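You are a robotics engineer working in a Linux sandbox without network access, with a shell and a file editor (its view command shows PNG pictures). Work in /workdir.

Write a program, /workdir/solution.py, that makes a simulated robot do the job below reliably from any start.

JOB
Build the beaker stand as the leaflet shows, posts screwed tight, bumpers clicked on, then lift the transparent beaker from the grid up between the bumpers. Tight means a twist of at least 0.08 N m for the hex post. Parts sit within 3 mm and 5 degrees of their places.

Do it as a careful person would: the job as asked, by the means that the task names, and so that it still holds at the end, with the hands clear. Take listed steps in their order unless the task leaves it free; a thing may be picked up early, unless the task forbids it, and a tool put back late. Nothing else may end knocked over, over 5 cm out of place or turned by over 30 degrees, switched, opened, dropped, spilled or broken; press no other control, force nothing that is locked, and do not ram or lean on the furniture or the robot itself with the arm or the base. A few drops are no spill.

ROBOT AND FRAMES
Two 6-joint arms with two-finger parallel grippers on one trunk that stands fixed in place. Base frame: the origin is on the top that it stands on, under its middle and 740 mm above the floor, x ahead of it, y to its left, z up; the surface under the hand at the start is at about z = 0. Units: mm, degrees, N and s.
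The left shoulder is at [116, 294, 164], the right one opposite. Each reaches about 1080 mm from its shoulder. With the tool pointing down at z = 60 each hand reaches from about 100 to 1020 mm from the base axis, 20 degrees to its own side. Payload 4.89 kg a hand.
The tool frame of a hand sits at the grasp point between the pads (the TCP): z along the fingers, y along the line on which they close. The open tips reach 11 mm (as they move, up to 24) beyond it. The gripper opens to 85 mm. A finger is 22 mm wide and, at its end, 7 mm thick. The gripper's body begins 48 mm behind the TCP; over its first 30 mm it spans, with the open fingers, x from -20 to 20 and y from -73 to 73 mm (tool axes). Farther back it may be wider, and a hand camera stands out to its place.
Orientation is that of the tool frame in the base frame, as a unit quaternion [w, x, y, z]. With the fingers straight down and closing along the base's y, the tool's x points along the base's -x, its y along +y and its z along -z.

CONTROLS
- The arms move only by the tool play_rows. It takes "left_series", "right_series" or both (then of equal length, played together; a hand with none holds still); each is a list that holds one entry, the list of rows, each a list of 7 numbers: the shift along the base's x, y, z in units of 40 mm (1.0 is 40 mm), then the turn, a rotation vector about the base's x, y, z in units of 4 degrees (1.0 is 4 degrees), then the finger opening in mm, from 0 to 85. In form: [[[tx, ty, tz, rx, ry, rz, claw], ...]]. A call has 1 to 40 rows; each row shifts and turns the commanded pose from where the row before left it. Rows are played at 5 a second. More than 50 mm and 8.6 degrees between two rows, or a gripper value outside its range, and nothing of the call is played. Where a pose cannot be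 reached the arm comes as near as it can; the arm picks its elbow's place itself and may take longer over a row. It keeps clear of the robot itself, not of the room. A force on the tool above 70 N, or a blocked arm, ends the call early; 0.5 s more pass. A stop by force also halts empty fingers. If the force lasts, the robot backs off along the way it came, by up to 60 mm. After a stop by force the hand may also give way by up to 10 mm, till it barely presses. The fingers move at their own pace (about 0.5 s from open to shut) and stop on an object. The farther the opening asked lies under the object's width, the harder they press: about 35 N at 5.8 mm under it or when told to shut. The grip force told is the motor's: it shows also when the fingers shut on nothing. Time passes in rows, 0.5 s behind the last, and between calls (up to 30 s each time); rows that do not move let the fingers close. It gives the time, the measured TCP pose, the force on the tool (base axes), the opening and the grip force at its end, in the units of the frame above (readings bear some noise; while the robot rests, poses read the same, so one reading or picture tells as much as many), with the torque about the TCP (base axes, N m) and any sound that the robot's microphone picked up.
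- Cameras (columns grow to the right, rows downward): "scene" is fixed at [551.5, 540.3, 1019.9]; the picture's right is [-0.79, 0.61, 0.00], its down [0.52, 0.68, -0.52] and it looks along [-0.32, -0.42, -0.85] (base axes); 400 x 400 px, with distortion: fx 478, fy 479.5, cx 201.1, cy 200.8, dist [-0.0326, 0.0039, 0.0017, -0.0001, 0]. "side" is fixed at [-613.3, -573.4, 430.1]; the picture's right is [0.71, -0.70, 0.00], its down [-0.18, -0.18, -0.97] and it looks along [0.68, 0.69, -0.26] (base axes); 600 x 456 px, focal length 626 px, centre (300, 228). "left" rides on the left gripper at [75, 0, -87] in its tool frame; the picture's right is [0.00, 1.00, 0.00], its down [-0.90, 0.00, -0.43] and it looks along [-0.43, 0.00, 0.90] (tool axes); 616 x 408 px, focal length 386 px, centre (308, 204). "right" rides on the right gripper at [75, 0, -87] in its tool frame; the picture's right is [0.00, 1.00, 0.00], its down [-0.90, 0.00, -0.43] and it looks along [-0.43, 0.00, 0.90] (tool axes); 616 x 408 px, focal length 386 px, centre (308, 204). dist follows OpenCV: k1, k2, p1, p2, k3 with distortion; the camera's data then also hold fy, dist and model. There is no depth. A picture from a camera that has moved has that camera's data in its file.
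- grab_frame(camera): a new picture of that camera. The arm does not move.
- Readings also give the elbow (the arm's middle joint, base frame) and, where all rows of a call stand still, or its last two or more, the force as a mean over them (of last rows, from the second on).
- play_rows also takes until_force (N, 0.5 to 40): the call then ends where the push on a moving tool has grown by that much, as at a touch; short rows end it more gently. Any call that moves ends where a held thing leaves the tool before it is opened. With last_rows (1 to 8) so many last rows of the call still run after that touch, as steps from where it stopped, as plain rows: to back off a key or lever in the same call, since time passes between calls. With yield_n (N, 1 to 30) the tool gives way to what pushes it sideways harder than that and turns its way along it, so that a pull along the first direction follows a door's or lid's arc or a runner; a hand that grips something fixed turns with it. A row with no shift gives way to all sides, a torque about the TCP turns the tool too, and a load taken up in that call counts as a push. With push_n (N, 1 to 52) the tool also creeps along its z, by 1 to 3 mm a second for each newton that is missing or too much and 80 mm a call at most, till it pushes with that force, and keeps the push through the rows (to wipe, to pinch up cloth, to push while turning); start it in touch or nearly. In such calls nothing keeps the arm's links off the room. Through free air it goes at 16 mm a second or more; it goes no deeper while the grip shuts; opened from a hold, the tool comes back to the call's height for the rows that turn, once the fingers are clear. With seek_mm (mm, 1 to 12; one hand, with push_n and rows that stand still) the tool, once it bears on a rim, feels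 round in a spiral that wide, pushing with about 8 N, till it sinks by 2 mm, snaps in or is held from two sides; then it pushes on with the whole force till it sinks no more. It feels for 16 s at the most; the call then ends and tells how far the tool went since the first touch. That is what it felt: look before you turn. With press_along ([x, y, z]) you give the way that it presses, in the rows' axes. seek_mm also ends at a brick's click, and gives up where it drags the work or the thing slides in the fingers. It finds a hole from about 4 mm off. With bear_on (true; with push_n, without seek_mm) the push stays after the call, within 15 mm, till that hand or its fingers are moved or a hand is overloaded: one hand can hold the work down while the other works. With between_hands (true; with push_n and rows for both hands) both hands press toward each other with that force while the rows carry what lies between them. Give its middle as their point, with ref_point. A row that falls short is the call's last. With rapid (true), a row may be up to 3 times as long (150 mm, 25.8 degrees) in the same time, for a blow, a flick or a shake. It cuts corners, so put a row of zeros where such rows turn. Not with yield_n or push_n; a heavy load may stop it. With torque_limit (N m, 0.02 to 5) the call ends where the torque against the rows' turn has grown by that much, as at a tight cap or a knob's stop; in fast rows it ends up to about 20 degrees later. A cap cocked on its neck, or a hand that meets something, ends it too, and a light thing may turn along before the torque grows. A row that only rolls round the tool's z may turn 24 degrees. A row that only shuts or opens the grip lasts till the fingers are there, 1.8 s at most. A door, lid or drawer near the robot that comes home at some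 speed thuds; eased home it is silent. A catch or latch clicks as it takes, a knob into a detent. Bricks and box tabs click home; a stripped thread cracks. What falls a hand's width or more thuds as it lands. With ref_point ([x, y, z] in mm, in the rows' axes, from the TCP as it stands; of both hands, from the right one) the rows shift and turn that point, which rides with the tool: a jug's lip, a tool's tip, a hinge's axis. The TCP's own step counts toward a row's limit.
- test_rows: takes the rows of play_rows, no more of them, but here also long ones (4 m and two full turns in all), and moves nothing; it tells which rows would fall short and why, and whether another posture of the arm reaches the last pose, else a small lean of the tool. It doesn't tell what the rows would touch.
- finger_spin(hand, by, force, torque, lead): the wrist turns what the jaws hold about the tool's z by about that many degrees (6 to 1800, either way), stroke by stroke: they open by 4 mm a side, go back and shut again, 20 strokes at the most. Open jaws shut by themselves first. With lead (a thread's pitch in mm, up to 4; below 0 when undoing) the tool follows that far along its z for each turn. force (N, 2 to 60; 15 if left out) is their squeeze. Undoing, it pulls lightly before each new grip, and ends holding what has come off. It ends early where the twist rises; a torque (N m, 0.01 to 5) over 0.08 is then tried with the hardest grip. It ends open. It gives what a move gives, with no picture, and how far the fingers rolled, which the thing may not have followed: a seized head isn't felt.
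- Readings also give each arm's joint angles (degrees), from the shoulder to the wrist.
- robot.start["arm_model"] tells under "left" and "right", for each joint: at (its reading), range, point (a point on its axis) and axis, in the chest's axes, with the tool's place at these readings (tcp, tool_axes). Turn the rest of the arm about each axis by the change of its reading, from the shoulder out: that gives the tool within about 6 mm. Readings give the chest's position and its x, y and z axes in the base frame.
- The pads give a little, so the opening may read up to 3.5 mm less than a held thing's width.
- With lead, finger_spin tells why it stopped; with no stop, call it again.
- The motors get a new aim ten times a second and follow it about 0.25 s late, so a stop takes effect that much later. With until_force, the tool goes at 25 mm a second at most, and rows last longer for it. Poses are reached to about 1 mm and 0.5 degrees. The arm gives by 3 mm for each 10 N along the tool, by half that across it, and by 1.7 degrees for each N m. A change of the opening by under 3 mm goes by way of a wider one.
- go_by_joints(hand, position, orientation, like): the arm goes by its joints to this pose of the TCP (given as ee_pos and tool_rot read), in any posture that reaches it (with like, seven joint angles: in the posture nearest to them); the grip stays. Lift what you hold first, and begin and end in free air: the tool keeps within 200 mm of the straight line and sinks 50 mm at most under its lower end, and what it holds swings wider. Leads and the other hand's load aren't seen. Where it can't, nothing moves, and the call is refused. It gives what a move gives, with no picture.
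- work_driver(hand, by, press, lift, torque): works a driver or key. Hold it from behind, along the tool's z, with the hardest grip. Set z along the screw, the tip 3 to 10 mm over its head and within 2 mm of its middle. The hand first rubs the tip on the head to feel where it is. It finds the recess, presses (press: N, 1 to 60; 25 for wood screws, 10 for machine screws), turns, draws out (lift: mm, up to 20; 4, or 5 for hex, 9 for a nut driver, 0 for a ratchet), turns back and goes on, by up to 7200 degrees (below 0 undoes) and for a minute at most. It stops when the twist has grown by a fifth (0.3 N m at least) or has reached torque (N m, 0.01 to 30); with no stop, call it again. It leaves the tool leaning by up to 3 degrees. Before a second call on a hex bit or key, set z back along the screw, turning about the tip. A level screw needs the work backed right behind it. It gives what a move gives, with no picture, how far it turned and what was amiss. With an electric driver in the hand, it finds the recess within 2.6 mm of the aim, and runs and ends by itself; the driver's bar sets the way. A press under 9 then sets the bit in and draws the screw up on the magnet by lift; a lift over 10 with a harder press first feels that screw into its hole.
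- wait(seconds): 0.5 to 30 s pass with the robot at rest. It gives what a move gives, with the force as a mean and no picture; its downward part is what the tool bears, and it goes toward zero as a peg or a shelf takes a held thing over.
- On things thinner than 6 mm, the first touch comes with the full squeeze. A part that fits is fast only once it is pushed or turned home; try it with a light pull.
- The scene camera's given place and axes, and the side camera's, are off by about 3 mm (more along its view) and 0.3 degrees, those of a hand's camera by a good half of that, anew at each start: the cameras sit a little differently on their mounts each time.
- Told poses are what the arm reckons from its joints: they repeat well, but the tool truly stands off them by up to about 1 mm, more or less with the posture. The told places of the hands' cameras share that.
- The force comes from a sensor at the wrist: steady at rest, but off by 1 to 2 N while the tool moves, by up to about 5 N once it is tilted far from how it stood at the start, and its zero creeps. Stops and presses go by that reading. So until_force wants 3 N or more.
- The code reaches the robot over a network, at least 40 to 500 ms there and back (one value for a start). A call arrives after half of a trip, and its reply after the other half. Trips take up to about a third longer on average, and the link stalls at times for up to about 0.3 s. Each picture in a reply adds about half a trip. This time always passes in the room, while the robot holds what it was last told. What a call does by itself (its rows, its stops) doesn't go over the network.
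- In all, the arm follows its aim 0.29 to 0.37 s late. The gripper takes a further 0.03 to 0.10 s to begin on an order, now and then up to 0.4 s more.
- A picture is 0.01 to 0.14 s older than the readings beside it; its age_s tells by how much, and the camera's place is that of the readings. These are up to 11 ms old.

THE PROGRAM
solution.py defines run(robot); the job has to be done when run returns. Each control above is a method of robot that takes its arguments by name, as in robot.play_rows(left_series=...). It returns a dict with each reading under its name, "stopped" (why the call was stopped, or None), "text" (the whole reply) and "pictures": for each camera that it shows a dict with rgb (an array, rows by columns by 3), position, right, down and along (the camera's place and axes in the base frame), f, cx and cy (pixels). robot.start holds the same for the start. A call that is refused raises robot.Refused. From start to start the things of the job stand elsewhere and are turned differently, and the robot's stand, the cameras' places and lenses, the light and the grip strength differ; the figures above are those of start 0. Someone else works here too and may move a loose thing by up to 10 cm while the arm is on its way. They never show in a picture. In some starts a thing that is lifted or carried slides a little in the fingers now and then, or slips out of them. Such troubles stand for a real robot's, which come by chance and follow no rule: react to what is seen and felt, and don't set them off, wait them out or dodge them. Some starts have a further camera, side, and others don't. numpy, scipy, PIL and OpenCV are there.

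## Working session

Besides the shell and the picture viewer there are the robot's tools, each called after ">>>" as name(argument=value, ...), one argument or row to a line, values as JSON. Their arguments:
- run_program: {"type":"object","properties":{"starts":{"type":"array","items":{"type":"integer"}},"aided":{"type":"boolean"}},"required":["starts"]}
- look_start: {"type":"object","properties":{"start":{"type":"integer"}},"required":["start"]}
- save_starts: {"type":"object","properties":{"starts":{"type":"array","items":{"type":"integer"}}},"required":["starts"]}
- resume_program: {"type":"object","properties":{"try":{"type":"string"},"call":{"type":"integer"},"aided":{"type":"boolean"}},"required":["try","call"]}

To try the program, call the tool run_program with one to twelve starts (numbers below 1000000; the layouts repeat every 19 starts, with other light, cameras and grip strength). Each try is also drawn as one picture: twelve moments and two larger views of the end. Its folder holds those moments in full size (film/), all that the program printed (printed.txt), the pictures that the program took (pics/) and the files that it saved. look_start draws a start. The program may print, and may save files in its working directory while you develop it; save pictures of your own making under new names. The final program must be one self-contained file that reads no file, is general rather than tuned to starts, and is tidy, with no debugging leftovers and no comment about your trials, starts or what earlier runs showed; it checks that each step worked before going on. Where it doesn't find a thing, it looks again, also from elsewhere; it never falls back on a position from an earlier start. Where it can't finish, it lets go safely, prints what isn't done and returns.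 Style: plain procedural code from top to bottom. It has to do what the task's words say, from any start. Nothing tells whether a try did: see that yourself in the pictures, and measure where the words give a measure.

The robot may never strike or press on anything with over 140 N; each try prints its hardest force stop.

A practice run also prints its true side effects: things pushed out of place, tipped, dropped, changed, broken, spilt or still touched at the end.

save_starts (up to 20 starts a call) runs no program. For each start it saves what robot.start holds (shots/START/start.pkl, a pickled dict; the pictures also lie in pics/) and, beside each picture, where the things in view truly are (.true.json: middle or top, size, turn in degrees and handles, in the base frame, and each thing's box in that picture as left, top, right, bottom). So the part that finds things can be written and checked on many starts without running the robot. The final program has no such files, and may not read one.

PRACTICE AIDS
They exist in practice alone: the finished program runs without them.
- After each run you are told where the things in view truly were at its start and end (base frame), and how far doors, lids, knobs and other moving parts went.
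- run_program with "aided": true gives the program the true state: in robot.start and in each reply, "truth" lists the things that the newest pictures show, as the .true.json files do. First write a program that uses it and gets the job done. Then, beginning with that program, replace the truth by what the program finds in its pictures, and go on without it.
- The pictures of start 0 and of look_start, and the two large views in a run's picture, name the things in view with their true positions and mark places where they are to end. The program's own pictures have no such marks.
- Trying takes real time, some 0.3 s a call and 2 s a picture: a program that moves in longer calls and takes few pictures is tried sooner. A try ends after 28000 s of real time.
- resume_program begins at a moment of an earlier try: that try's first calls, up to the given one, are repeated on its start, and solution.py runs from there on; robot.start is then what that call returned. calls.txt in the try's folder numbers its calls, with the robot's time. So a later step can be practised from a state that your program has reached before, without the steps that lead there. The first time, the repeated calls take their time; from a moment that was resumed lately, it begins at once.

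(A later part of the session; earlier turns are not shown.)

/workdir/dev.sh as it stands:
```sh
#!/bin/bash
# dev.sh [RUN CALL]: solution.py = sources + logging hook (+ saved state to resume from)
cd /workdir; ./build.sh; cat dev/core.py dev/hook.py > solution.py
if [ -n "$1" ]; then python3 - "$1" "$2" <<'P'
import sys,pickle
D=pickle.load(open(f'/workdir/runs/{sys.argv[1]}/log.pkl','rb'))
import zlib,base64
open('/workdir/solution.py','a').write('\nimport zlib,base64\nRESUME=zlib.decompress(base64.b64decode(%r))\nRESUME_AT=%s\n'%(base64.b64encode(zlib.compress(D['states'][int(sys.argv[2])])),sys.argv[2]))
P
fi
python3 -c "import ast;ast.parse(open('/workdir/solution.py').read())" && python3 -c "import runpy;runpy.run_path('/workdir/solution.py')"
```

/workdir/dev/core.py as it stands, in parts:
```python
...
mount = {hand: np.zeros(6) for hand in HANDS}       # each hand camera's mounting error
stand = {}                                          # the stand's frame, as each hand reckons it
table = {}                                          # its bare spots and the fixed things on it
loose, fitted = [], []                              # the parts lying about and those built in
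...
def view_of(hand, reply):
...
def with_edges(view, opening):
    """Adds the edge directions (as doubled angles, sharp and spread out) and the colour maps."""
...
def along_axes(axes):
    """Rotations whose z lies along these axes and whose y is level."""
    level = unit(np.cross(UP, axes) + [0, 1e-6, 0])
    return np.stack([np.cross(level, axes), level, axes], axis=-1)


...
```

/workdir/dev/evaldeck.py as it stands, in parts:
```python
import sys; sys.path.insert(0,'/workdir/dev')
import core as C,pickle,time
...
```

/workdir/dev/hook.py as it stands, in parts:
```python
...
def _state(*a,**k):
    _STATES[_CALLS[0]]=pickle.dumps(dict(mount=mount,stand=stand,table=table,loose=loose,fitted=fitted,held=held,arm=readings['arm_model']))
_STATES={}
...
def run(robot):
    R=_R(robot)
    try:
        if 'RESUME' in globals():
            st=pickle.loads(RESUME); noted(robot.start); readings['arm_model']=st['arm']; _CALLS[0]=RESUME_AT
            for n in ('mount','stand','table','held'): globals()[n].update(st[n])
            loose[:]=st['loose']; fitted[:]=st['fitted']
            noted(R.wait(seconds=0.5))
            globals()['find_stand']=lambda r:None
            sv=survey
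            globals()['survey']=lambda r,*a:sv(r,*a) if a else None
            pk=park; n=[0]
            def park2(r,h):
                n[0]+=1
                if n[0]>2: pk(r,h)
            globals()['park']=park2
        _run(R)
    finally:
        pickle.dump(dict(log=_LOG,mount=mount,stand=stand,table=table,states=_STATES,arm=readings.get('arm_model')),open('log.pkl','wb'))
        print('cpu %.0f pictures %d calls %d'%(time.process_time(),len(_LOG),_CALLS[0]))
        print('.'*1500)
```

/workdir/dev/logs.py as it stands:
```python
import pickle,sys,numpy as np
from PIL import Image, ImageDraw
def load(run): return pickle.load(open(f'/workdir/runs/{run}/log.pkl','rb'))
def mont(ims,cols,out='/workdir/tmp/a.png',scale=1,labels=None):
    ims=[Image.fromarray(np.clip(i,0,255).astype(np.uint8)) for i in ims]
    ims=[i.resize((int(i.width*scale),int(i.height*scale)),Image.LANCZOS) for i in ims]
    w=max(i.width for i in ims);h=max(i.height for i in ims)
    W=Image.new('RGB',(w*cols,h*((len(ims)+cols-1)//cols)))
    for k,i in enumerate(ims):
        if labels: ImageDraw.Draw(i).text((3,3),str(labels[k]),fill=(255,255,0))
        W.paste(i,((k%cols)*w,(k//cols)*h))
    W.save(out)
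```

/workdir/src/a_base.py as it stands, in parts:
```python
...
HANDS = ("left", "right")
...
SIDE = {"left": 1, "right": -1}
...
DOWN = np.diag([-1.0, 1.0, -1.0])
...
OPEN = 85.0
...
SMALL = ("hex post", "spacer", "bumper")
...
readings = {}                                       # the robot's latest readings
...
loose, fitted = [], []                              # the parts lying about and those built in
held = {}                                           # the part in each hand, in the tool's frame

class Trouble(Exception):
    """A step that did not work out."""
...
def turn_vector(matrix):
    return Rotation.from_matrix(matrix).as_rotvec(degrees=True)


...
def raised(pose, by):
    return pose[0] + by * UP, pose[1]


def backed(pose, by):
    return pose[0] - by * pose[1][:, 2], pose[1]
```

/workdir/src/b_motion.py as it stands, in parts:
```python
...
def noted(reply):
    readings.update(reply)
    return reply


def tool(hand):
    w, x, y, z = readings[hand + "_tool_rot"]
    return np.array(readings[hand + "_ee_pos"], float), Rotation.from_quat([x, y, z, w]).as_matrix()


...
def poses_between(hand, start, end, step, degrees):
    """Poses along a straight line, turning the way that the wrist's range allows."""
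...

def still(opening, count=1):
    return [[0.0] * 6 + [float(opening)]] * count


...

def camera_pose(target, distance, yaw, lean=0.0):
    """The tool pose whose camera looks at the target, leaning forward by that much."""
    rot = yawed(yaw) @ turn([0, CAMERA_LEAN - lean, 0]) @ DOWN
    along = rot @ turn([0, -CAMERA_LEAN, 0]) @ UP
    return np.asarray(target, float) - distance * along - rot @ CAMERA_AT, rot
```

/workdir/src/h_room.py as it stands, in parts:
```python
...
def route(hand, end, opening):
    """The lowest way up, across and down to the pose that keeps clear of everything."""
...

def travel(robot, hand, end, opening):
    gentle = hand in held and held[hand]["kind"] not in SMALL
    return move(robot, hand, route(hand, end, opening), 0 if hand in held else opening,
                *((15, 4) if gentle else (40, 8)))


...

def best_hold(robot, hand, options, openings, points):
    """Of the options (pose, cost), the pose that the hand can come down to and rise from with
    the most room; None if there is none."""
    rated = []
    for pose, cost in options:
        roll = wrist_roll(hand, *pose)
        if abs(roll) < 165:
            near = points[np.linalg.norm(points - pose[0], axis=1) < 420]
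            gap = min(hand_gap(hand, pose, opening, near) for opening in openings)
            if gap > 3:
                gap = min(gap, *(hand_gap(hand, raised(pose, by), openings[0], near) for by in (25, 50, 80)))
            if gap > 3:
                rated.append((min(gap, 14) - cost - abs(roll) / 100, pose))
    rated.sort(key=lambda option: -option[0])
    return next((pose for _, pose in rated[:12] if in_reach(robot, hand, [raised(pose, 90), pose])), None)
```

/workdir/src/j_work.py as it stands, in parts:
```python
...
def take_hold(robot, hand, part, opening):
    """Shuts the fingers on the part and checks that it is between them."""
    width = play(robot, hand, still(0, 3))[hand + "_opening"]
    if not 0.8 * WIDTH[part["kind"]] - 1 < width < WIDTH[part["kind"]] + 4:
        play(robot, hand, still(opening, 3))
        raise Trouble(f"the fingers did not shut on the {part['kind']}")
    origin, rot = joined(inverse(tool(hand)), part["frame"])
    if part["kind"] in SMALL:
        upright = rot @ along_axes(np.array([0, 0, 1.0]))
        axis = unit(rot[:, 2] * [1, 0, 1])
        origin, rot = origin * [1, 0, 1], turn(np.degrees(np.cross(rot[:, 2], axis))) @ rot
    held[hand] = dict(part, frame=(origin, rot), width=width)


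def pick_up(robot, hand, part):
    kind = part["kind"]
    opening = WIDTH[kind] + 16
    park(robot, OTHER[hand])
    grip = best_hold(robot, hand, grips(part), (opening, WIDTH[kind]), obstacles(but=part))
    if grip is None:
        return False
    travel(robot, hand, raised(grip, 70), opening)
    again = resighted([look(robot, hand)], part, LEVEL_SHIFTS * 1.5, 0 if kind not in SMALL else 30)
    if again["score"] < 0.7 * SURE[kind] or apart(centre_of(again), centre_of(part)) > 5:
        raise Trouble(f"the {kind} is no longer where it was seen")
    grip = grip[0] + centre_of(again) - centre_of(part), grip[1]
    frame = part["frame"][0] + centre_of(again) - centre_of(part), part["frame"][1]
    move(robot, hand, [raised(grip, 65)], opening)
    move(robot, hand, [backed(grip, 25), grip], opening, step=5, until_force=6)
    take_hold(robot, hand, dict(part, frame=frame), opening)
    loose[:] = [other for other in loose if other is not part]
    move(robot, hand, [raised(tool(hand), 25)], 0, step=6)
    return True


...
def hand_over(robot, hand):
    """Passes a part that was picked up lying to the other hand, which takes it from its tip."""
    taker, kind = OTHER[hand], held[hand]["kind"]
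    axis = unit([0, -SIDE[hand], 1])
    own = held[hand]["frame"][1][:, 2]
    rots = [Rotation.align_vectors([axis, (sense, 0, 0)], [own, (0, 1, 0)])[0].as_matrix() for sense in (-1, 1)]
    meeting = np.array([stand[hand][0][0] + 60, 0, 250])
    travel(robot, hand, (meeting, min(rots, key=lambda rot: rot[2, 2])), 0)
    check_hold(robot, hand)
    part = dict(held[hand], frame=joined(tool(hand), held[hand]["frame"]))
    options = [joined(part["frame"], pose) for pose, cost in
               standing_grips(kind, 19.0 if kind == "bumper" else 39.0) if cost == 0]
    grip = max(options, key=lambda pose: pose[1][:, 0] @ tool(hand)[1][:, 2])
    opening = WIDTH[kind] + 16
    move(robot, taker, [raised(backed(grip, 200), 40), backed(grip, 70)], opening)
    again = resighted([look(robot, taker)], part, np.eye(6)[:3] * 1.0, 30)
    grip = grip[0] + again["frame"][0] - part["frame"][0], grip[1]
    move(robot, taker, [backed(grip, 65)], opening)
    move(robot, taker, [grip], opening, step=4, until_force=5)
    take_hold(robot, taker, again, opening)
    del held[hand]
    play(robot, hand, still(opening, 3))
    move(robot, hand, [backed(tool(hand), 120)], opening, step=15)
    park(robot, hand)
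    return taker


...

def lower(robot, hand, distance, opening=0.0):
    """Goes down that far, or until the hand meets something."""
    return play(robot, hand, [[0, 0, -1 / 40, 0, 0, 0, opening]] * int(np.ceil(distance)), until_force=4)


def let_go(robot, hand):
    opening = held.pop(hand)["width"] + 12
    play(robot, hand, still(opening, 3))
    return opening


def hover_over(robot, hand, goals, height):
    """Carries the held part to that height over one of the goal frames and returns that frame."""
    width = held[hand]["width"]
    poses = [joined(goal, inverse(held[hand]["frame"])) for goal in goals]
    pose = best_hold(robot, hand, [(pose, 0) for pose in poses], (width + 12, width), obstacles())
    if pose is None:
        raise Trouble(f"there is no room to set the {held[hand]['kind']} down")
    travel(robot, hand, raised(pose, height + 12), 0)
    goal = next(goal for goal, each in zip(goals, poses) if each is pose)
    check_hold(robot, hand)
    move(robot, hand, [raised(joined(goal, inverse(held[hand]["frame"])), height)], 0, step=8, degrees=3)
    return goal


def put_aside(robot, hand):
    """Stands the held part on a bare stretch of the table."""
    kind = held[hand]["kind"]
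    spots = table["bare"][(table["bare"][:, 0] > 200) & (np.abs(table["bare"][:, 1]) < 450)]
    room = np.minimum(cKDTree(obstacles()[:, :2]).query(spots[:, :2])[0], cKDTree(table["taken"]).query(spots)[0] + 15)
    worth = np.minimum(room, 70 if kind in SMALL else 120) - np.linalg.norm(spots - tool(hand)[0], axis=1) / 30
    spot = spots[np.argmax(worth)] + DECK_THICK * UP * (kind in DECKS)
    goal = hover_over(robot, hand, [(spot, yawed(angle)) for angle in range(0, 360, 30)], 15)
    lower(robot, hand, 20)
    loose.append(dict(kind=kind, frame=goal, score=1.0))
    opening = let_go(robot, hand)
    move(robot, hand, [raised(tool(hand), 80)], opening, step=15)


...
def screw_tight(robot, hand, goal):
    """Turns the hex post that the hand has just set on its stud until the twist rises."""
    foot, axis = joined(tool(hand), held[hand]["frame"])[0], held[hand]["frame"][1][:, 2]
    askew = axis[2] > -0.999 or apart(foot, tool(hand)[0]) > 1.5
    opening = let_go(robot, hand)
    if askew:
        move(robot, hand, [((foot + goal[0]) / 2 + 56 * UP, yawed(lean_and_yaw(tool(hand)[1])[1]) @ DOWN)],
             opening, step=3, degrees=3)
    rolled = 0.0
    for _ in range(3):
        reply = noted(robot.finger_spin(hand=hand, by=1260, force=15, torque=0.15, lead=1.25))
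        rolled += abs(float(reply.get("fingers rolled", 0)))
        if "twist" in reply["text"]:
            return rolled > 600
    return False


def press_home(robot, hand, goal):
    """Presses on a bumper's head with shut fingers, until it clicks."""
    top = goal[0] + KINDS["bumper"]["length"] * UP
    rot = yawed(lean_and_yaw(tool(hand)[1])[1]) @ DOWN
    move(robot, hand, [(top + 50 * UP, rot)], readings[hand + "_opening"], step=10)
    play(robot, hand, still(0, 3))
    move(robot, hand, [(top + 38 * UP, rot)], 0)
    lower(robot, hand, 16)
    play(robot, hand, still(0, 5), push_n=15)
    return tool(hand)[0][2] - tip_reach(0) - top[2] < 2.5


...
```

```bash
cd /workdir && python3 - <<'E'
def sub(p,*pairs):
    p='/workdir/src/'+p; s=open(p).read()
    for a,b in pairs:
        assert a in s,(p,a)
        s=s.replace(a,b)
    open(p,'w').write(s)
open('/workdir/dev/ed.py','w').write('''def sub(p,*pairs):
    p='/workdir/'+(p if '/' in p else 'src/'+p); s=open(p).read()
    for a,b in pairs:
        assert a in s,(p,a)
        s=s.replace(a,b)
    open(p,'w').write(s)
def cut(p,start,end,new):
    p='/workdir/'+(p if '/' in p else 'src/'+p); s=open(p).read()
    i=s.index(start); j=s.index(end,i+1) if end else len(s)
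    open(p,'w').write(s[:i]+new+s[j:])
''')
import sys; sys.path.insert(0,'/workdir/dev')
from ed import *
sub('a_base.py',('held = {} ','jaws = {hand: OPEN for hand in HANDS}               # the opening last asked of each hand\nheld = {} '))
cut('b_motion.py','def still(','def camera_pose','''def still(hand, count):
    return [[0.0] * 6 + [float(jaws[hand])]] * count


def rows_through(hand, poses, step, degrees):
    """The rows that take the tool through these poses, with a halt at each."""
    rows = []
    for start, end in zip([tool(hand)] + poses, poses):
        way = poses_between(hand, start, end, step, degrees)
        rows += [[*((b[0] - a[0]) / 40).tolist(), *(turn_vector(b[1] @ a[1].T) / 4).tolist(), float(jaws[hand])]
                 for a, b in zip(way, way[1:])] + still(hand, 1)
    return rows


def play(robot, hand, rows, **options):
    """Plays the rows and makes sure that the hand has not lost what it holds."""
    for first in range(0, len(rows), 40):
        reply = noted(robot.play_rows(**{hand + "_series": [rows[first:first + 40]]}, **options))
        if hand in held and reply[hand + "_opening"] < 0.6 * held[hand]["width"]:
            raise Trouble(f"the {held[hand]['kind']} slipped out of the fingers")
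        if reply["stopped"]:
            break
    return reply


def set_jaws(robot, hand, opening):
    """Opens or shuts the fingers and returns the opening that they come to."""
    jaws[hand] = opening
    return play(robot, hand, still(hand, 3))[hand + "_opening"]


def move(robot, hand, poses, step=40.0, degrees=8.0, **options):
    reply = play(robot, hand, rows_through(hand, poses, step, degrees), **options)
    if np.linalg.norm(tool(hand)[0] - poses[-1][0]) > 4:
        raise Trouble(f"the {hand} hand stopped short: {reply['stopped'] or 'out of reach'}")


def in_reach(robot, hand, poses):
    reply = robot.test_rows(**{hand + "_series": [rows_through(hand, poses, 200, 40)]})
    return "every row is in reach" in reply["text"]


''')
cut('h_room.py','def travel(','def best_hold','''def travel(robot, hand, end, opening=0.0):
    way = route(hand, end, max(opening, readings[hand + "_opening"]))
    jaws[hand] = opening
    move(robot, hand, way, *((15, 4) if hand in held and held[hand]["kind"] not in SMALL else (40, 8)))


def park(robot, hand):
    pose = np.array([380.0, SIDE[hand] * 600, 380.0]), DOWN
    if np.linalg.norm(tool(hand)[0] - pose[0]) > 10:
        move(robot, hand, [raised(tool(hand), max(0, 380 - tool(hand)[0][2])), pose])


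''')
sub('j_work.py',
('play(robot, hand, still(0, 3))[hand + "_opening"]','set_jaws(robot, hand, 0)'),
('play(robot, hand, still(opening, 3))','set_jaws(robot, hand, opening)'),
('play(robot, hand, still(0, 3))\n','set_jaws(robot, hand, 0)\n'),
('still(0, ','still(hand, '),
('    move(robot, taker, [raised(backed(grip, 200), 40), backed(grip, 70)], opening)','    set_jaws(robot, taker, opening)\n    move(robot, taker, [raised(backed(grip, 200), 40), backed(grip, 70)])'),
('], opening)','])'),('], opening, step','], step'),('], 0, step','], step'),('], 0)','])'),
('min(rots, key=lambda rot: rot[2, 2])), 0)','min(rots, key=lambda rot: rot[2, 2])))'),
('raised(pose, height + 12), 0)','raised(pose, height + 12))'),
('def lower(robot, hand, distance, opening=0.0):','def lower(robot, hand, distance):'),
('0, 0, 0, opening]]','0, 0, 0, 0]]'),
('''    opening = held.pop(hand)["width"] + 12
    set_jaws(robot, hand, opening)
    return opening
''','''    set_jaws(robot, hand, held.pop(hand)["width"] + 12)
'''),
('opening = let_go(','let_go('),
('@ DOWN)],\n             opening, step=3','@ DOWN)],\n             step=3'),
(', readings[hand + "_opening"], step',', step'),
('        rolled += ','        jaws[hand] = reply[hand + "_opening"]\n        rolled += '),
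('''        upright = rot @ along_axes(np.array([0, 0, 1.0]))
''',''),
)
sub('dev/hook.py',("held=held,arm","held=held,jaws=jaws,arm"),("('mount','stand','table','held')","('mount','stand','table','held','jaws')"),("'.'*1500","'-'*1200"))
E
grep -n "opening" src/j_work.py; ./dev.sh
```

```text
44:def take_hold(robot, hand, part, opening):
48:        set_jaws(robot, hand, opening)
59:    opening = WIDTH[kind] + 16
61:    grip = best_hold(robot, hand, grips(part), (opening, WIDTH[kind]), obstacles(but=part))
64:    travel(robot, hand, raised(grip, 70), opening)
72:    take_hold(robot, hand, dict(part, frame=frame), opening)
97:    opening = WIDTH[kind] + 16
98:    set_jaws(robot, taker, opening)
104:    take_hold(robot, taker, again, opening)
106:    set_jaws(robot, hand, opening)
200:        jaws[hand] = reply[hand + "_opening"]
243:        if hand in held and readings[hand + "_opening"] < 0.6 * held[hand]["width"]:
```

>>> run_program(
  starts=[11],
  aided=true,
)

```text
start 11: the program ran to its end; ended at 1304 s after 423 calls; force stops 0; side effects: bs guide2 is still touched; picture: runs/015_start11/film.png
truly, at the start (base frame, mm): brass spacer middle [494.0, -13.0, 35.0], turned -84.0 degrees; brass spacer middle [539.0, 68.0, 35.0], turned -77.0 degrees; brass spacer middle [106.0, 201.0, 35.0], turned 1.0 degrees; brass spacer middle [479.0, 50.0, 35.0], turned -131.0 degrees; plain deck middle [404.0, 338.0, 25.0], turned -64.0 degrees; pinned deck middle [435.0, -371.0, 20.0], turned -107.0 degrees; small transparent beaker middle [353.0, -173.0, 72.0], turned 35.0 degrees; hex post middle [286.0, 145.0, 44.0], turned -90.0 degrees; hex post middle [341.0, 145.0, 44.0], turned -90.0 degrees; hex post middle [396.0, 145.0, 44.0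], turned -90.0 degrees; hex post middle [451.0, 145.0, 44.0], turned -90.0 degrees; guide bumper middle [190.0, 26.0, 11.0], turned -79.0 degrees; guide bumper middle [238.0, 26.0, 11.0], turned -115.0 degrees; guide bumper middle [211.0, -84.0, 11.0], turned 94.0 degrees; guide bumper middle [254.0, -187.0, 11.0], turned -81.0 degrees; leaflet middle [674.0, -71.0, 133.0], turned -92.0 degrees
truly, at the end (base frame, mm): brass spacer middle [419.0, 50.0, 110.0], turned -84.0 degrees; brass spacer middle [317.0, -51.0, 110.0], turned -93.0 degrees; brass spacer middle [317.0, 51.0, 110.0], turned 1.0 degrees; brass spacer middle [419.0, -51.0, 110.0], turned -176.0 degrees; plain deck middle [367.0, -1.0, 82.0], turned -90.0 degrees; pinned deck middle [367.0, 0.0, 145.0], turned 91.0 degrees; small transparent beaker middle [353.0, -173.0, 72.0], turned 35.0 degrees; hex post middle [317.0, 51.0, 51.0], turned -149.0 degrees; hex post middle [419.0, -51.0, 51.0], turned -150.0 degrees; hex post middle [419.0, 51.0, 51.0], turned -150.0 degrees; hex post middle [317.0, -51.0, 51.0], turned -150.0 degrees; guide bumper middle [190.0, 26.0, 11.0], turned -79.0 degrees; guide bumper middle [204.0, 107.0, 11.0], turned -114.0 degrees; guide bumper middle [381.0, -601.0, 363.0], turned 50.0 degrees; guide bumper middle [254.0, -187.0, 11.0], turned -81.0 degrees; piston middle [358.0, -845.0, 53.0], turned -90.0 degrees
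2] yaw 90 off [ 0.1 -0.2  1.9] False
[380] FETCH t1196 bumper [238.4  25.1   9.6] t0 y0 s0.63
[390] stock cpu60 bumper [190.2  25.4   9.9] t0 y0 s0.61; bumper [211.1 -85.6  10. ] t0 y0 s0.61; bumper [238.5  25.2  10.2] t0 y0 s0.60
[393]   resighted bumper [238.7  25.7  10.2] t0 y-4 s0.48 moved [0.2 0.5 0. ]
[396]   hold left [238.5  25.5  26.8] lean [ 0.2 -0.3] yaw -30 bumper [-0.   0.  27.1] ax [-0.003, 0.0, -1.0] w16.8
[397]   seat [ 0.  41.9]
Trying again: there is no room to set the bumper down
[397]   recover
[397]   put_aside
[402]    ['lower'] l [204.5, 107.4, 26.8] F [-1.1, -0.2, 1.2] o 16.8 ['stopped in row 17 (left hand): the force on the tool changed by as muc']
[405] FETCH t1256 bumper [211.1 -85.6  10. ] t0 y0 s0.61
[415] stock cpu62 bumper [189.5  26.6  11.2] t0 y0 s0.62; bumper [210.3 -84.2  11. ] t0 y0 s0.60; bumper [ 253.7 -187.7   10.1] t0 y0 s0.50
[418]   resighted bumper [210.7 -84.6  11. ] t0 y-3 s0.55 moved [ 0.4 -0.4  0. ]
[421]   hold right [211.  -85.4  28. ] lean [0.1 0. ] yaw 45 bumper [-0.3  0.  27.5] ax [-0.001, 0.0, -1.0] w16.8
[422]   seat [ 0.  41.9]
Trying again: there is no room to set the bumper down
[422]   recover
[422]   put_aside
Stopped: there is no room to set the bumper down
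Not done: 4 x bumper, 1 x beaker
cpu 62 pictures 102 calls 423
------------------------------------------------------------------------------------------------------------------------------------------------------------------------------------------------------------------------------------------------------------------------------------------------------------------------------------------------------------------------------------------------------------------------------------------------------------------------------------------------------------------------------------------------------------------------------------------------------------------------------------------------------------------------------------------------------------------------------------------------------------------------------------------------------------------------------------------------------------------------------------------------------------------------------------------------------------------------------------------------------------------------------------------------------------------------------------------------------------------------------------------------------------------------------------------------------------------------------------------------
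```

```bash
cd /workdir; sed -i "s/'-'\*1200/'\\\\n'*1300/" dev/hook.py; grep -v "^-----" runs/015_start11/printed.txt | cut -c1-250 | grep -v resighted | head -90
```

```text
[29] stand [('left', array([368.2,  -0.8,  12.5]), np.float64(-0.09)), ('right', array([367.3,  -0. ,  13.3]), np.float64(-0.01))]
[29] SURVEY ()
[75] stock cpu31 pinned deck [ 433.4 -370.8   15.5] t10 y163 s0.47; plain deck [404.6 337.6  18.5] t1 y-155 s0.47; beaker [ 366.1 -161.9   91.5] t0 y36 s0.29; bumper [210.9 -84.7  11.8] t0 y0 s0.51; bumper [ 254.1 -186.6   12. ] t0 y0 s0.50; bumper [
[75] FETCH t147 hex post [340.9 144.4  43.2] t0 y31 s0.35
[84] stock cpu34 hex post [451.1 144.1  43.5] t0 y30 s0.40; hex post [285.7 144.4  43.5] t0 y30 s0.38; hex post [395.9 144.3  44. ] t0 y30 s0.35; hex post [340.8 144.5  44.1] t0 y30 s0.33
[90]   hold left [341.2 144.2  60.6] lean [-0.2  0.3] yaw 0 hex post [ 0.1  0.  54.5] ax [0.006, -0.0, -1.0] w18.9
[91]   seat [ 50.8 -50.8]
[96]    ['lower'] l [419.4, -51.0, 70.8] F [0.3, 1.3, 0.1] o 19.2 ['stopped in row 15 (left hand): the force on the tool changed by as muc']
[96]   seated left [419.4 -51.   70.8] lean [0.7 0. ] yaw -60 off [0.4 1.4 3.8] False
[98]    ['screw_tight'] l [419.5, -51.1, 68.5] F [-0.1, 0.1, -0.3] o 28.8 ['fingers rolled: 1030.0', 'strokes: 7']
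[99]    ['screw_tight'] l [419.4, -51.0, 68.2] F [-0.1, 0.2, -0.2] o 28.8 ['fingers rolled: 38.0', 'strokes: 2', 'stopped: the twist at the wrist rose to the torque asked for']
[100] FETCH t312 hex post [395.9 144.3  44. ] t0 y30 s0.35
[109] stock cpu37 spacer [480.5  48.   33.5] t0 y0 s0.46; hex post [450.8 144.4  44. ] t0 y30 s0.37; hex post [395.7 144.5  43.6] t0 y30 s0.36; hex post [290.8 141.2  51.1] t0 y28 s0.27
[115]   hold left [396.3 144.7  59.6] lean [-0.   0.1] yaw 0 hex post [ 0.4 -0.  54. ] ax [0.002, 0.0, -1.0] w19.2
[116]   seat [50.8 50.8]
[121]    ['lower'] l [419.6, 49.1, 78.3] F [-0.5, -0.1, 0.5] o 19.2 ['stopped in row 9 (left hand): the force on the tool changed by as much']
[123]    ['seat'] l [419.4, 51.2, 69.6] F [0.6, -0.6, 1.2] o 19.2 ['the left tool went since the first touch: [-0.8, 2.5, -8.5]', 'stopped in row 3 (left hand): it sank and bears again, or is held from']
[123]   seated left [419.4  51.2  69.6] lean [-1.1 -0.5] yaw -60 off [0.6 0.6 3.1] False
[125]    ['screw_tight'] l [419.2, 51.1, 66.3] F [0.1, 0.1, -0.5] o 28.8 ['fingers rolled: 1020.0', 'strokes: 7']
[126]    ['screw_tight'] l [419.3, 50.9, 66.5] F [-0.6, 0.2, 0.1] o 28.8 ['fingers rolled: 38.0', 'strokes: 2', 'stopped: the twist at the wrist rose to the torque asked for']
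[127] FETCH t456 hex post [450.8 144.4  44. ] t0 y30 s0.37
[136] stock cpu40 spacer [539.4  66.7  34.1] t0 y0 s0.47; spacer [479.7  48.6  34.5] t0 y0 s0.47; hex post [450.7 144.5  43.5] t0 y31 s0.37; hex post [468.9 181.6   5. ] t86 y-7 s0.25
[142]   hold left [451.2 144.5  59.2] lean [ 0. -0.] yaw 0 hex post [ 0.7  0.  53.7] ax [0.0, 0.0, -1.0] w19.2
[143]   seat [-50.8 -50.8]
[148]    ['lower'] l [317.6, -52.7, 77.9] F [0.2, -0.1, 0.7] o 19.2 ['stopped in row 8 (left hand): the force on the tool changed by as much']
[150]    ['seat'] l [317.8, -51.0, 69.2] F [0.2, -0.3, 0.6] o 19.2 ['the left tool went since the first touch: [-0.1, 1.8, -8.6]', 'stopped in row 3 (left hand): it sank and bears again, or is held from']
[150]   seated left [317.8 -51.   69.2] lean [ 0. -0.] yaw -61 off [0.1 1.1 3. ] False
[152]    ['screw_tight'] l [317.7, -51.1, 67.2] F [-0.1, -0.4, -0.1] o 28.8 ['fingers rolled: 1040.0', 'strokes: 7']
[153]    ['screw_tight'] l [317.6, -51.1, 67.0] F [-0.4, -0.1, -0.2] o 28.8 ['fingers rolled: 28.0', 'strokes: 2', 'stopped: the twist at the wrist rose to the torque asked for']
[154] FETCH t596 hex post [ 683.5 -440.8   10. ] t130 y109 s0.32
[164] stock cpu41 
Trying again: a closer look shows no hex post there
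[164]   recover
[165] FETCH t624 hex post [591.8 109.6  31.2] t87 y-5 s0.27
[175] stock cpu43 spacer [539.   67.1  34.2] t0 y0 s0.50; spacer [479.6  49.1  34.4] t0 y0 s0.37
Trying again: a closer look shows no hex post there
[175]   recover
[176] FETCH t655 hex post [290.8 141.2  51.1] t0 y28 s0.27
[185] stock cpu45 bumper [238.4  25.1   9.6] t0 y0 s0.63; hex post [285.7 144.3  43.4] t0 y30 s0.36
[191]   hold left [285.9 144.1  59. ] lean [-0.1 -0.1] yaw 0 hex post [ 0.2  0.  53.6] ax [-0.002, -0.0, -1.0] w19.2
[192]   seat [-50.8  50.8]
[197]    ['lower'] l [317.6, 49.2, 77.6] F [-0.3, 0.3, 0.7] o 19.2 ['stopped in row 8 (left hand): the force on the tool changed by as much']
[199]    ['seat'] l [317.5, 51.2, 68.9] F [-0.1, 0.3, 1.2] o 19.2 ['the left tool went since the first touch: [-0.1, 2.1, -8.7]', 'stopped in row 3 (left hand): it sank and bears again, or is held from']
[199]   seated left [317.5  51.2  68.9] lean [-0.4 -0.3] yaw -59 off [0.1 0.9 2.8] False
[201]    ['screw_tight'] l [317.2, 50.7, 66.5] F [-0.2, 0.0, 0.1] o 28.8 ['fingers rolled: 1030.0', 'strokes: 7']
[202]    ['screw_tight'] l [317.7, 50.7, 66.6] F [0.0, 0.0, 0.2] o 28.8 ['fingers rolled: 38.0', 'strokes: 2', 'stopped: the twist at the wrist rose to the torque asked for']
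[203] FETCH t795 plain deck [404.6 337.6  18.5] t1 y-155 s0.47
[212] stock cpu46 plain deck [404.3 337.9  19.3] t0 y-154 s0.48
[218]   hold left [342.2 308.6  45.4] lean [-0.1  0.1] yaw -65 plain deck [-0.3 68.3 25.9] ax [-0.001, -0.005, -1.0] w2.9
[219]   seat [0. 0.]
[224]    ['lower'] l [299.7, -0.8, 102.5] F [-0.5, 0.1, 0.0] o 2.9 ['stopped in row 24 (left hand): the force on the tool changed by as muc']
[224]   seated left [299.7  -0.8 102.5] lean [-0.1 -0.1] yaw -90 off [-0.2 -0.3  1.1] False
[226] FETCH t848 spacer [479.6  49.1  34.4] t0 y0 s0.37
[235] stock cpu49 spacer [479.7  48.8  34.1] t0 y0 s0.48; spacer [539.4  66.7  34.2] t0 y0 s0.48; spacer [493.8 -13.6  34. ] t0 y0 s0.45
[241]   hold left [479.5  48.8  53.2] lean [-0.3 -0.1] yaw 0 spacer [ 0.   0.  53.6] ax [-0.002, -0.0, -1.0] w17.9
[242]   seat [ 50.8 -50.8]
[247]    ['lower'] l [418.8, -51.3, 129.0] F [-0.5, 0.7, 0.9] o 17.9 ['stopped in row 21 (left hand): the force on the tool changed by as muc']
[247]   seated left [418.8 -51.3 129. ] lean [-0.1 -0.2] yaw -45 off [ 0.   0.4 -0.1] False
[249] FETCH t898 spacer [493.8 -13.6  34. ] t0 y0 s0.45
[258] stock cpu51 spacer [539.6  66.9  34.5] t0 y0 s0.51; spacer [494.  -13.3  34. ] t0 y0 s0.50; spacer [385.  -33.2  50.7] t0 y0 s0.26
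[264]   hold left [494.2 -13.4  54.5] lean [ 0. -0.] yaw -30 spacer [ 0.3 -0.  55. ] ax [0.0, 0.0, -1.0] w17.6
[265]   seat [50.8 50.8]
[270]    ['lower'] l [419.8, 50.0, 130.6] F [-0.6, -0.1, 0.9] o 17.6 ['stopped in row 21 (left hand): the force on the tool changed by as muc']
[270]   seated left [419.8  50.  130.6] lean [ 0. -0.] yaw -30 off [0.4 0.3 0.1] False
[272] FETCH t948 spacer [539.6  66.9  34.5] t0 y0 s0.51
[281] stock cpu53 spacer [539.2  66.9  34.1] t0 y0 s0.49
[287]   hold left [539.   66.7  53.9] lean [ 0. -0.] yaw -30 spacer [-0.1  0.  54.3] ax [0.0, 0.0, -1.0] w17.9
[288]   seat [-50.8 -50.8]
[293]    ['lower'] l [317.8, -51.6, 129.8] F [-0.7, 0.3, 0.8] o 17.9 ['stopped in row 21 (left hand): the force on the tool changed by as muc']
[293]   seated left [317.8 -51.6 129.8] lean [ 0.1 -0. ] yaw -45 off [ 0.5 -0.  -0. ] False
[295] FETCH t999 spacer [106.4 200.6  33.9] t0 y0 s0.34
[303]    ['views_around'] l [107.1, 219.6, 154.6] F [-0.9, -0.4, 0.1] o 85.1 ['left hand out of reach, approached as far as the arm can: row 18 (row ']
Trying again: the left hand stopped short: out of reach
[303]   recover
[304] FETCH t1020 spacer [106.4 200.6  33.9] t0 y0 s0.34
[307]   test: left hand would fall short: row 1, 2 (row 1: the arm would meet the robot's body; short by 9.0 mm and 0.0 degrees; no clear posture reaches the last p
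[314] stock cpu55 spacer [106.  200.4  34.1] t0 y0 s0.51
[320]   hold left [108.6 198.3  55.5] lean [8.8 8.8] yaw -45 spacer [-9.1 -0.  55.3] ax [0.215, -0.0, -0.977] w17.9
[321]   seat [-50.8  50.8]
[326]    ['lower'] l [320.0, 48.1, 131.4] F [-0.6, -0.3, 0.7] o 17.9 ['stopped in row 21 (left hand): the force on the tool changed by as muc']
[326]   seated left [320.   48.1 131.4] lean [8.8 8.9] yaw -45 off [ 0.2  0.2 -0. ] False
[328] FETCH t1070 pinned deck [ 433.4 -370.8   15.5] t10 y163 s0.47
[338] stock cpu57 pinned deck [ 433.3 -370.8   15.5] t9 y-17 s0.45
Trying again: the fingers did not shut on the pinned deck
[345]   recover
[346] FETCH t1116 pinned deck [ 433.3 -370.8   15.5] t9 y-17 s0.45
[355] stock cpu58 pinned deck [ 443.7 -462.5    4.1] t0 y-12 s0.54
Trying again: a closer look shows no pinned deck there
[355]   recover
[356] FETCH t1135 pinned deck [ 443.7 -462.5    4.1] t0 y-12 s0.54
```

```bash
cd /workdir && grep -v "^-----" runs/015_start11/printed.txt | cut -c1-220 | sed -n '/^\[328\]/,/^\[380\]/p'; cat > dev/logs2.py <<'E'
import sys; sys.path.insert(0,'/workdir/dev')
import pickle,numpy as np,cv2,glob
import core as C
from logs import mont
np.set_printoptions(precision=1,suppress=True)
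def load(run):
    D=pickle.load(open(glob.glob(f'/workdir/runs/{run}*/log.pkl')[0] if '_' not in run else f'/workdir/runs/{run}/log.pkl','rb'))
    C.mount.update(D['mount']); C.stand.update(D['stand']); C.table.update(D['table']); C.readings['arm_model']=D['arm']
    return D
def rgb(e): return cv2.imdecode(e['pic']['rgb'],1)
def view(e):
    pic=dict(e['pic'],rgb=rgb(e)); h=e['hand']; C.readings.update(e['S'])
    return C.with_edges(C.view_of(h,{'pictures':{h:pic}}),e['S'][h+'_opening'])
def state(e):
    C.readings.update(e['S']); C.loose[:]=e['loose']; C.fitted[:]=e['fitted']; C.held.clear(); C.held.update(e['held'])
def between(D,a,b): return [e for e in D['log'] if a<=e['call']<=b]
if __name__=='__main__':
    D=load(sys.argv[1]); E=between(D,int(sys.argv[2]),int(sys.argv[3]))
    n=len(E); mont([rgb(e) for e in E],min(n,3 if n<10 else 4),scale=0.75 if n<10 else 0.55,labels=['%d %s'%(e['call'],e['stack'][-1:]) for e in E])
    for e in E:
        if len(sys.argv)>4: print(e['call'],[(t['centre'],t['yaw'],t['tilt']) for t in e['truth'] or [] if sys.argv[4] in t['name']])
E
python3 dev/logs2.py 015_start11 328 356 pinned
```

```text
[328] FETCH t1070 pinned deck [ 433.4 -370.8   15.5] t10 y163 s0.47
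[338] stock cpu57 pinned deck [ 433.3 -370.8   15.5] t9 y-17 s0.45
[341]   resighted pinned deck [ 433.7 -371.3   15.5] t9 y-17 s0.44 moved [ 0.4 -0.5  0. ]
Trying again: the fingers did not shut on the pinned deck
[345]   recover
[346] FETCH t1116 pinned deck [ 433.3 -370.8   15.5] t9 y-17 s0.45
[355] stock cpu58 pinned deck [ 443.7 -462.5    4.1] t0 y-12 s0.54
Trying again: a closer look shows no pinned deck there
[355]   recover
[356] FETCH t1135 pinned deck [ 443.7 -462.5    4.1] t0 y-12 s0.54
[365] stock cpu58 pinned deck [ 443.7 -462.6    4.5] t0 y-12 s0.54
[368]   resighted pinned deck [ 443.7 -462.2    4.5] t0 y-12 s0.54 moved [0.1 0.4 0. ]
[371]   hold right [ 377.1 -448.    31.3] lean [0.4 0. ] yaw -102 pinned deck [-0.2 68.2 26.7] ax [0.002, -0.0, -1.0] w2.9
[372]   seat [0. 0.]
[378]    ['lower'] r [435.7, 0.3, 167.7] F [0.8, -0.5, -0.3] o 2.9 ['stopped in row 15 (right hand): the force on the tool changed by as mu']
[378]   seated right [435.7   0.3 167.7] lean [-0.3  0.2] yaw 90 off [ 0.1 -0.2  1.9] False
[380] FETCH t1196 bumper [238.4  25.1   9.6] t0 y0 s0.63
334 [([435.0, -371.0, 20.0], -107.0, 9)]
336 [([435.0, -371.0, 20.0], -107.0, 9)]
338 [([435.0, -371.0, 20.0], -107.0, 9)]
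341 [([435.0, -371.0, 20.0], -107.0, 9)]
351 [([444.0, -463.0, 9.0], -102.0, 0)]
353 [([444.0, -463.0, 9.0], -102.0, 0)]
355 [([444.0, -463.0, 9.0], -102.0, 0)]
```

View /workdir/tmp/a.png

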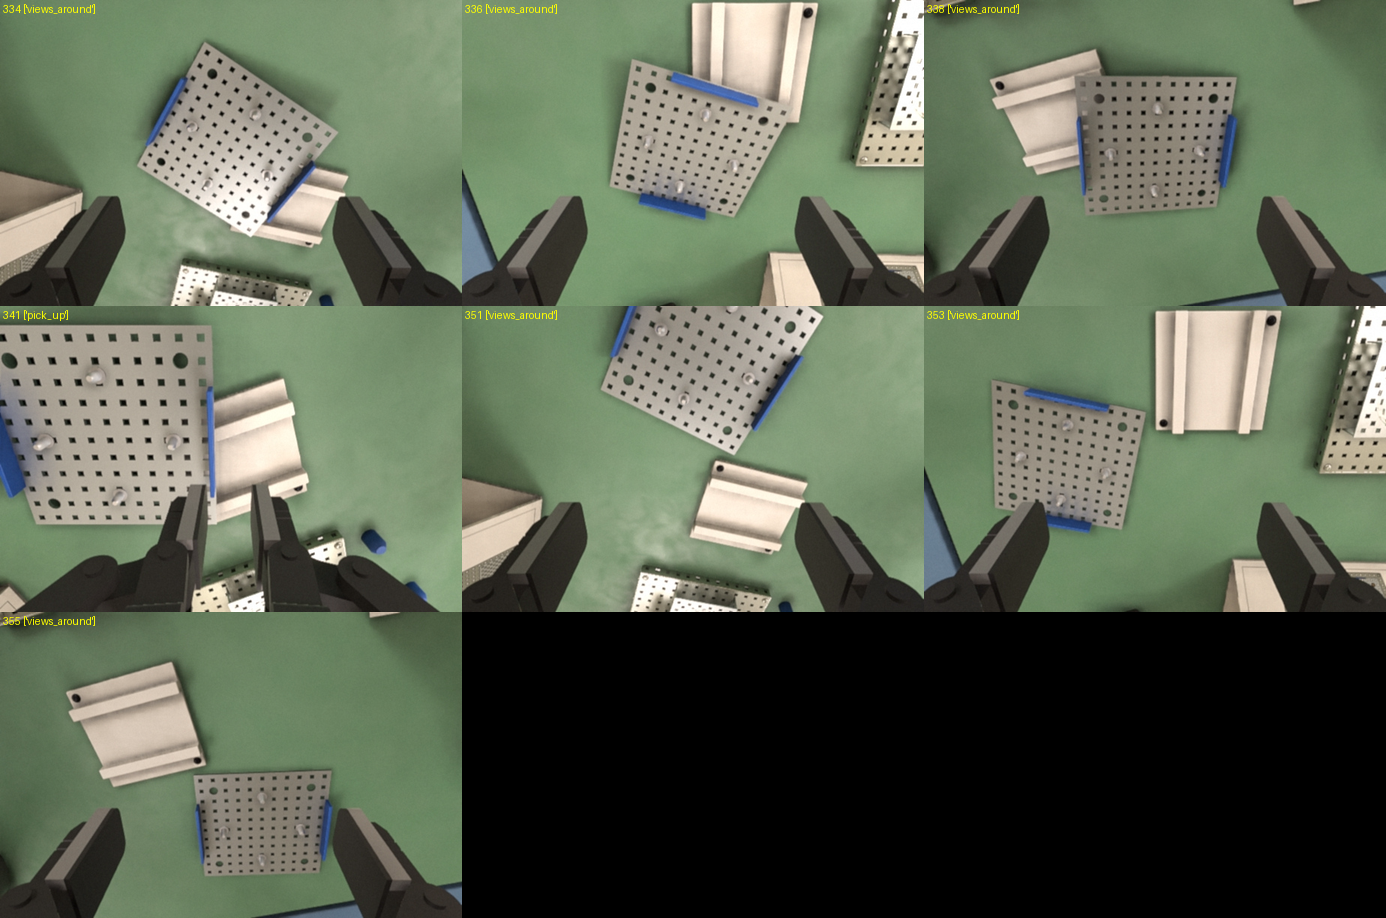

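```bash
cd /workdir && ls . src dev runs
```

```text
.:
build.sh
dev
dev.sh
pics
runs
shots
solution.py
src
start0
tmp

dev:
collect.py
core.py
e1.py
e2.py
e3.py
ed.py
evalbig.py
evaldeck.py
evalfind.py
hook.py
inhand.py
lib0.py
logs.py
logs2.py
mont.py
motion.py
tools.py
viz.py
x1.py
x2.py
x3.py
x4.py
x5.py
xlib.py

runs:
002_start1
003_start1
004_start1
005_start11
006_start11
007_start0
007_start1
007_start13
007_start15
007_start18
007_start6
007_start9
008_start11
009_start11
010_start11
011_start11
012_start11
013_start11
014_start11
014_start6
015_start11

src:
a_base.py
b_motion.py
c_view.py
d_outline.py
e_parts.py
f_deck.py
g_beaker.py
h_room.py
i_look.py
j_work.py
```

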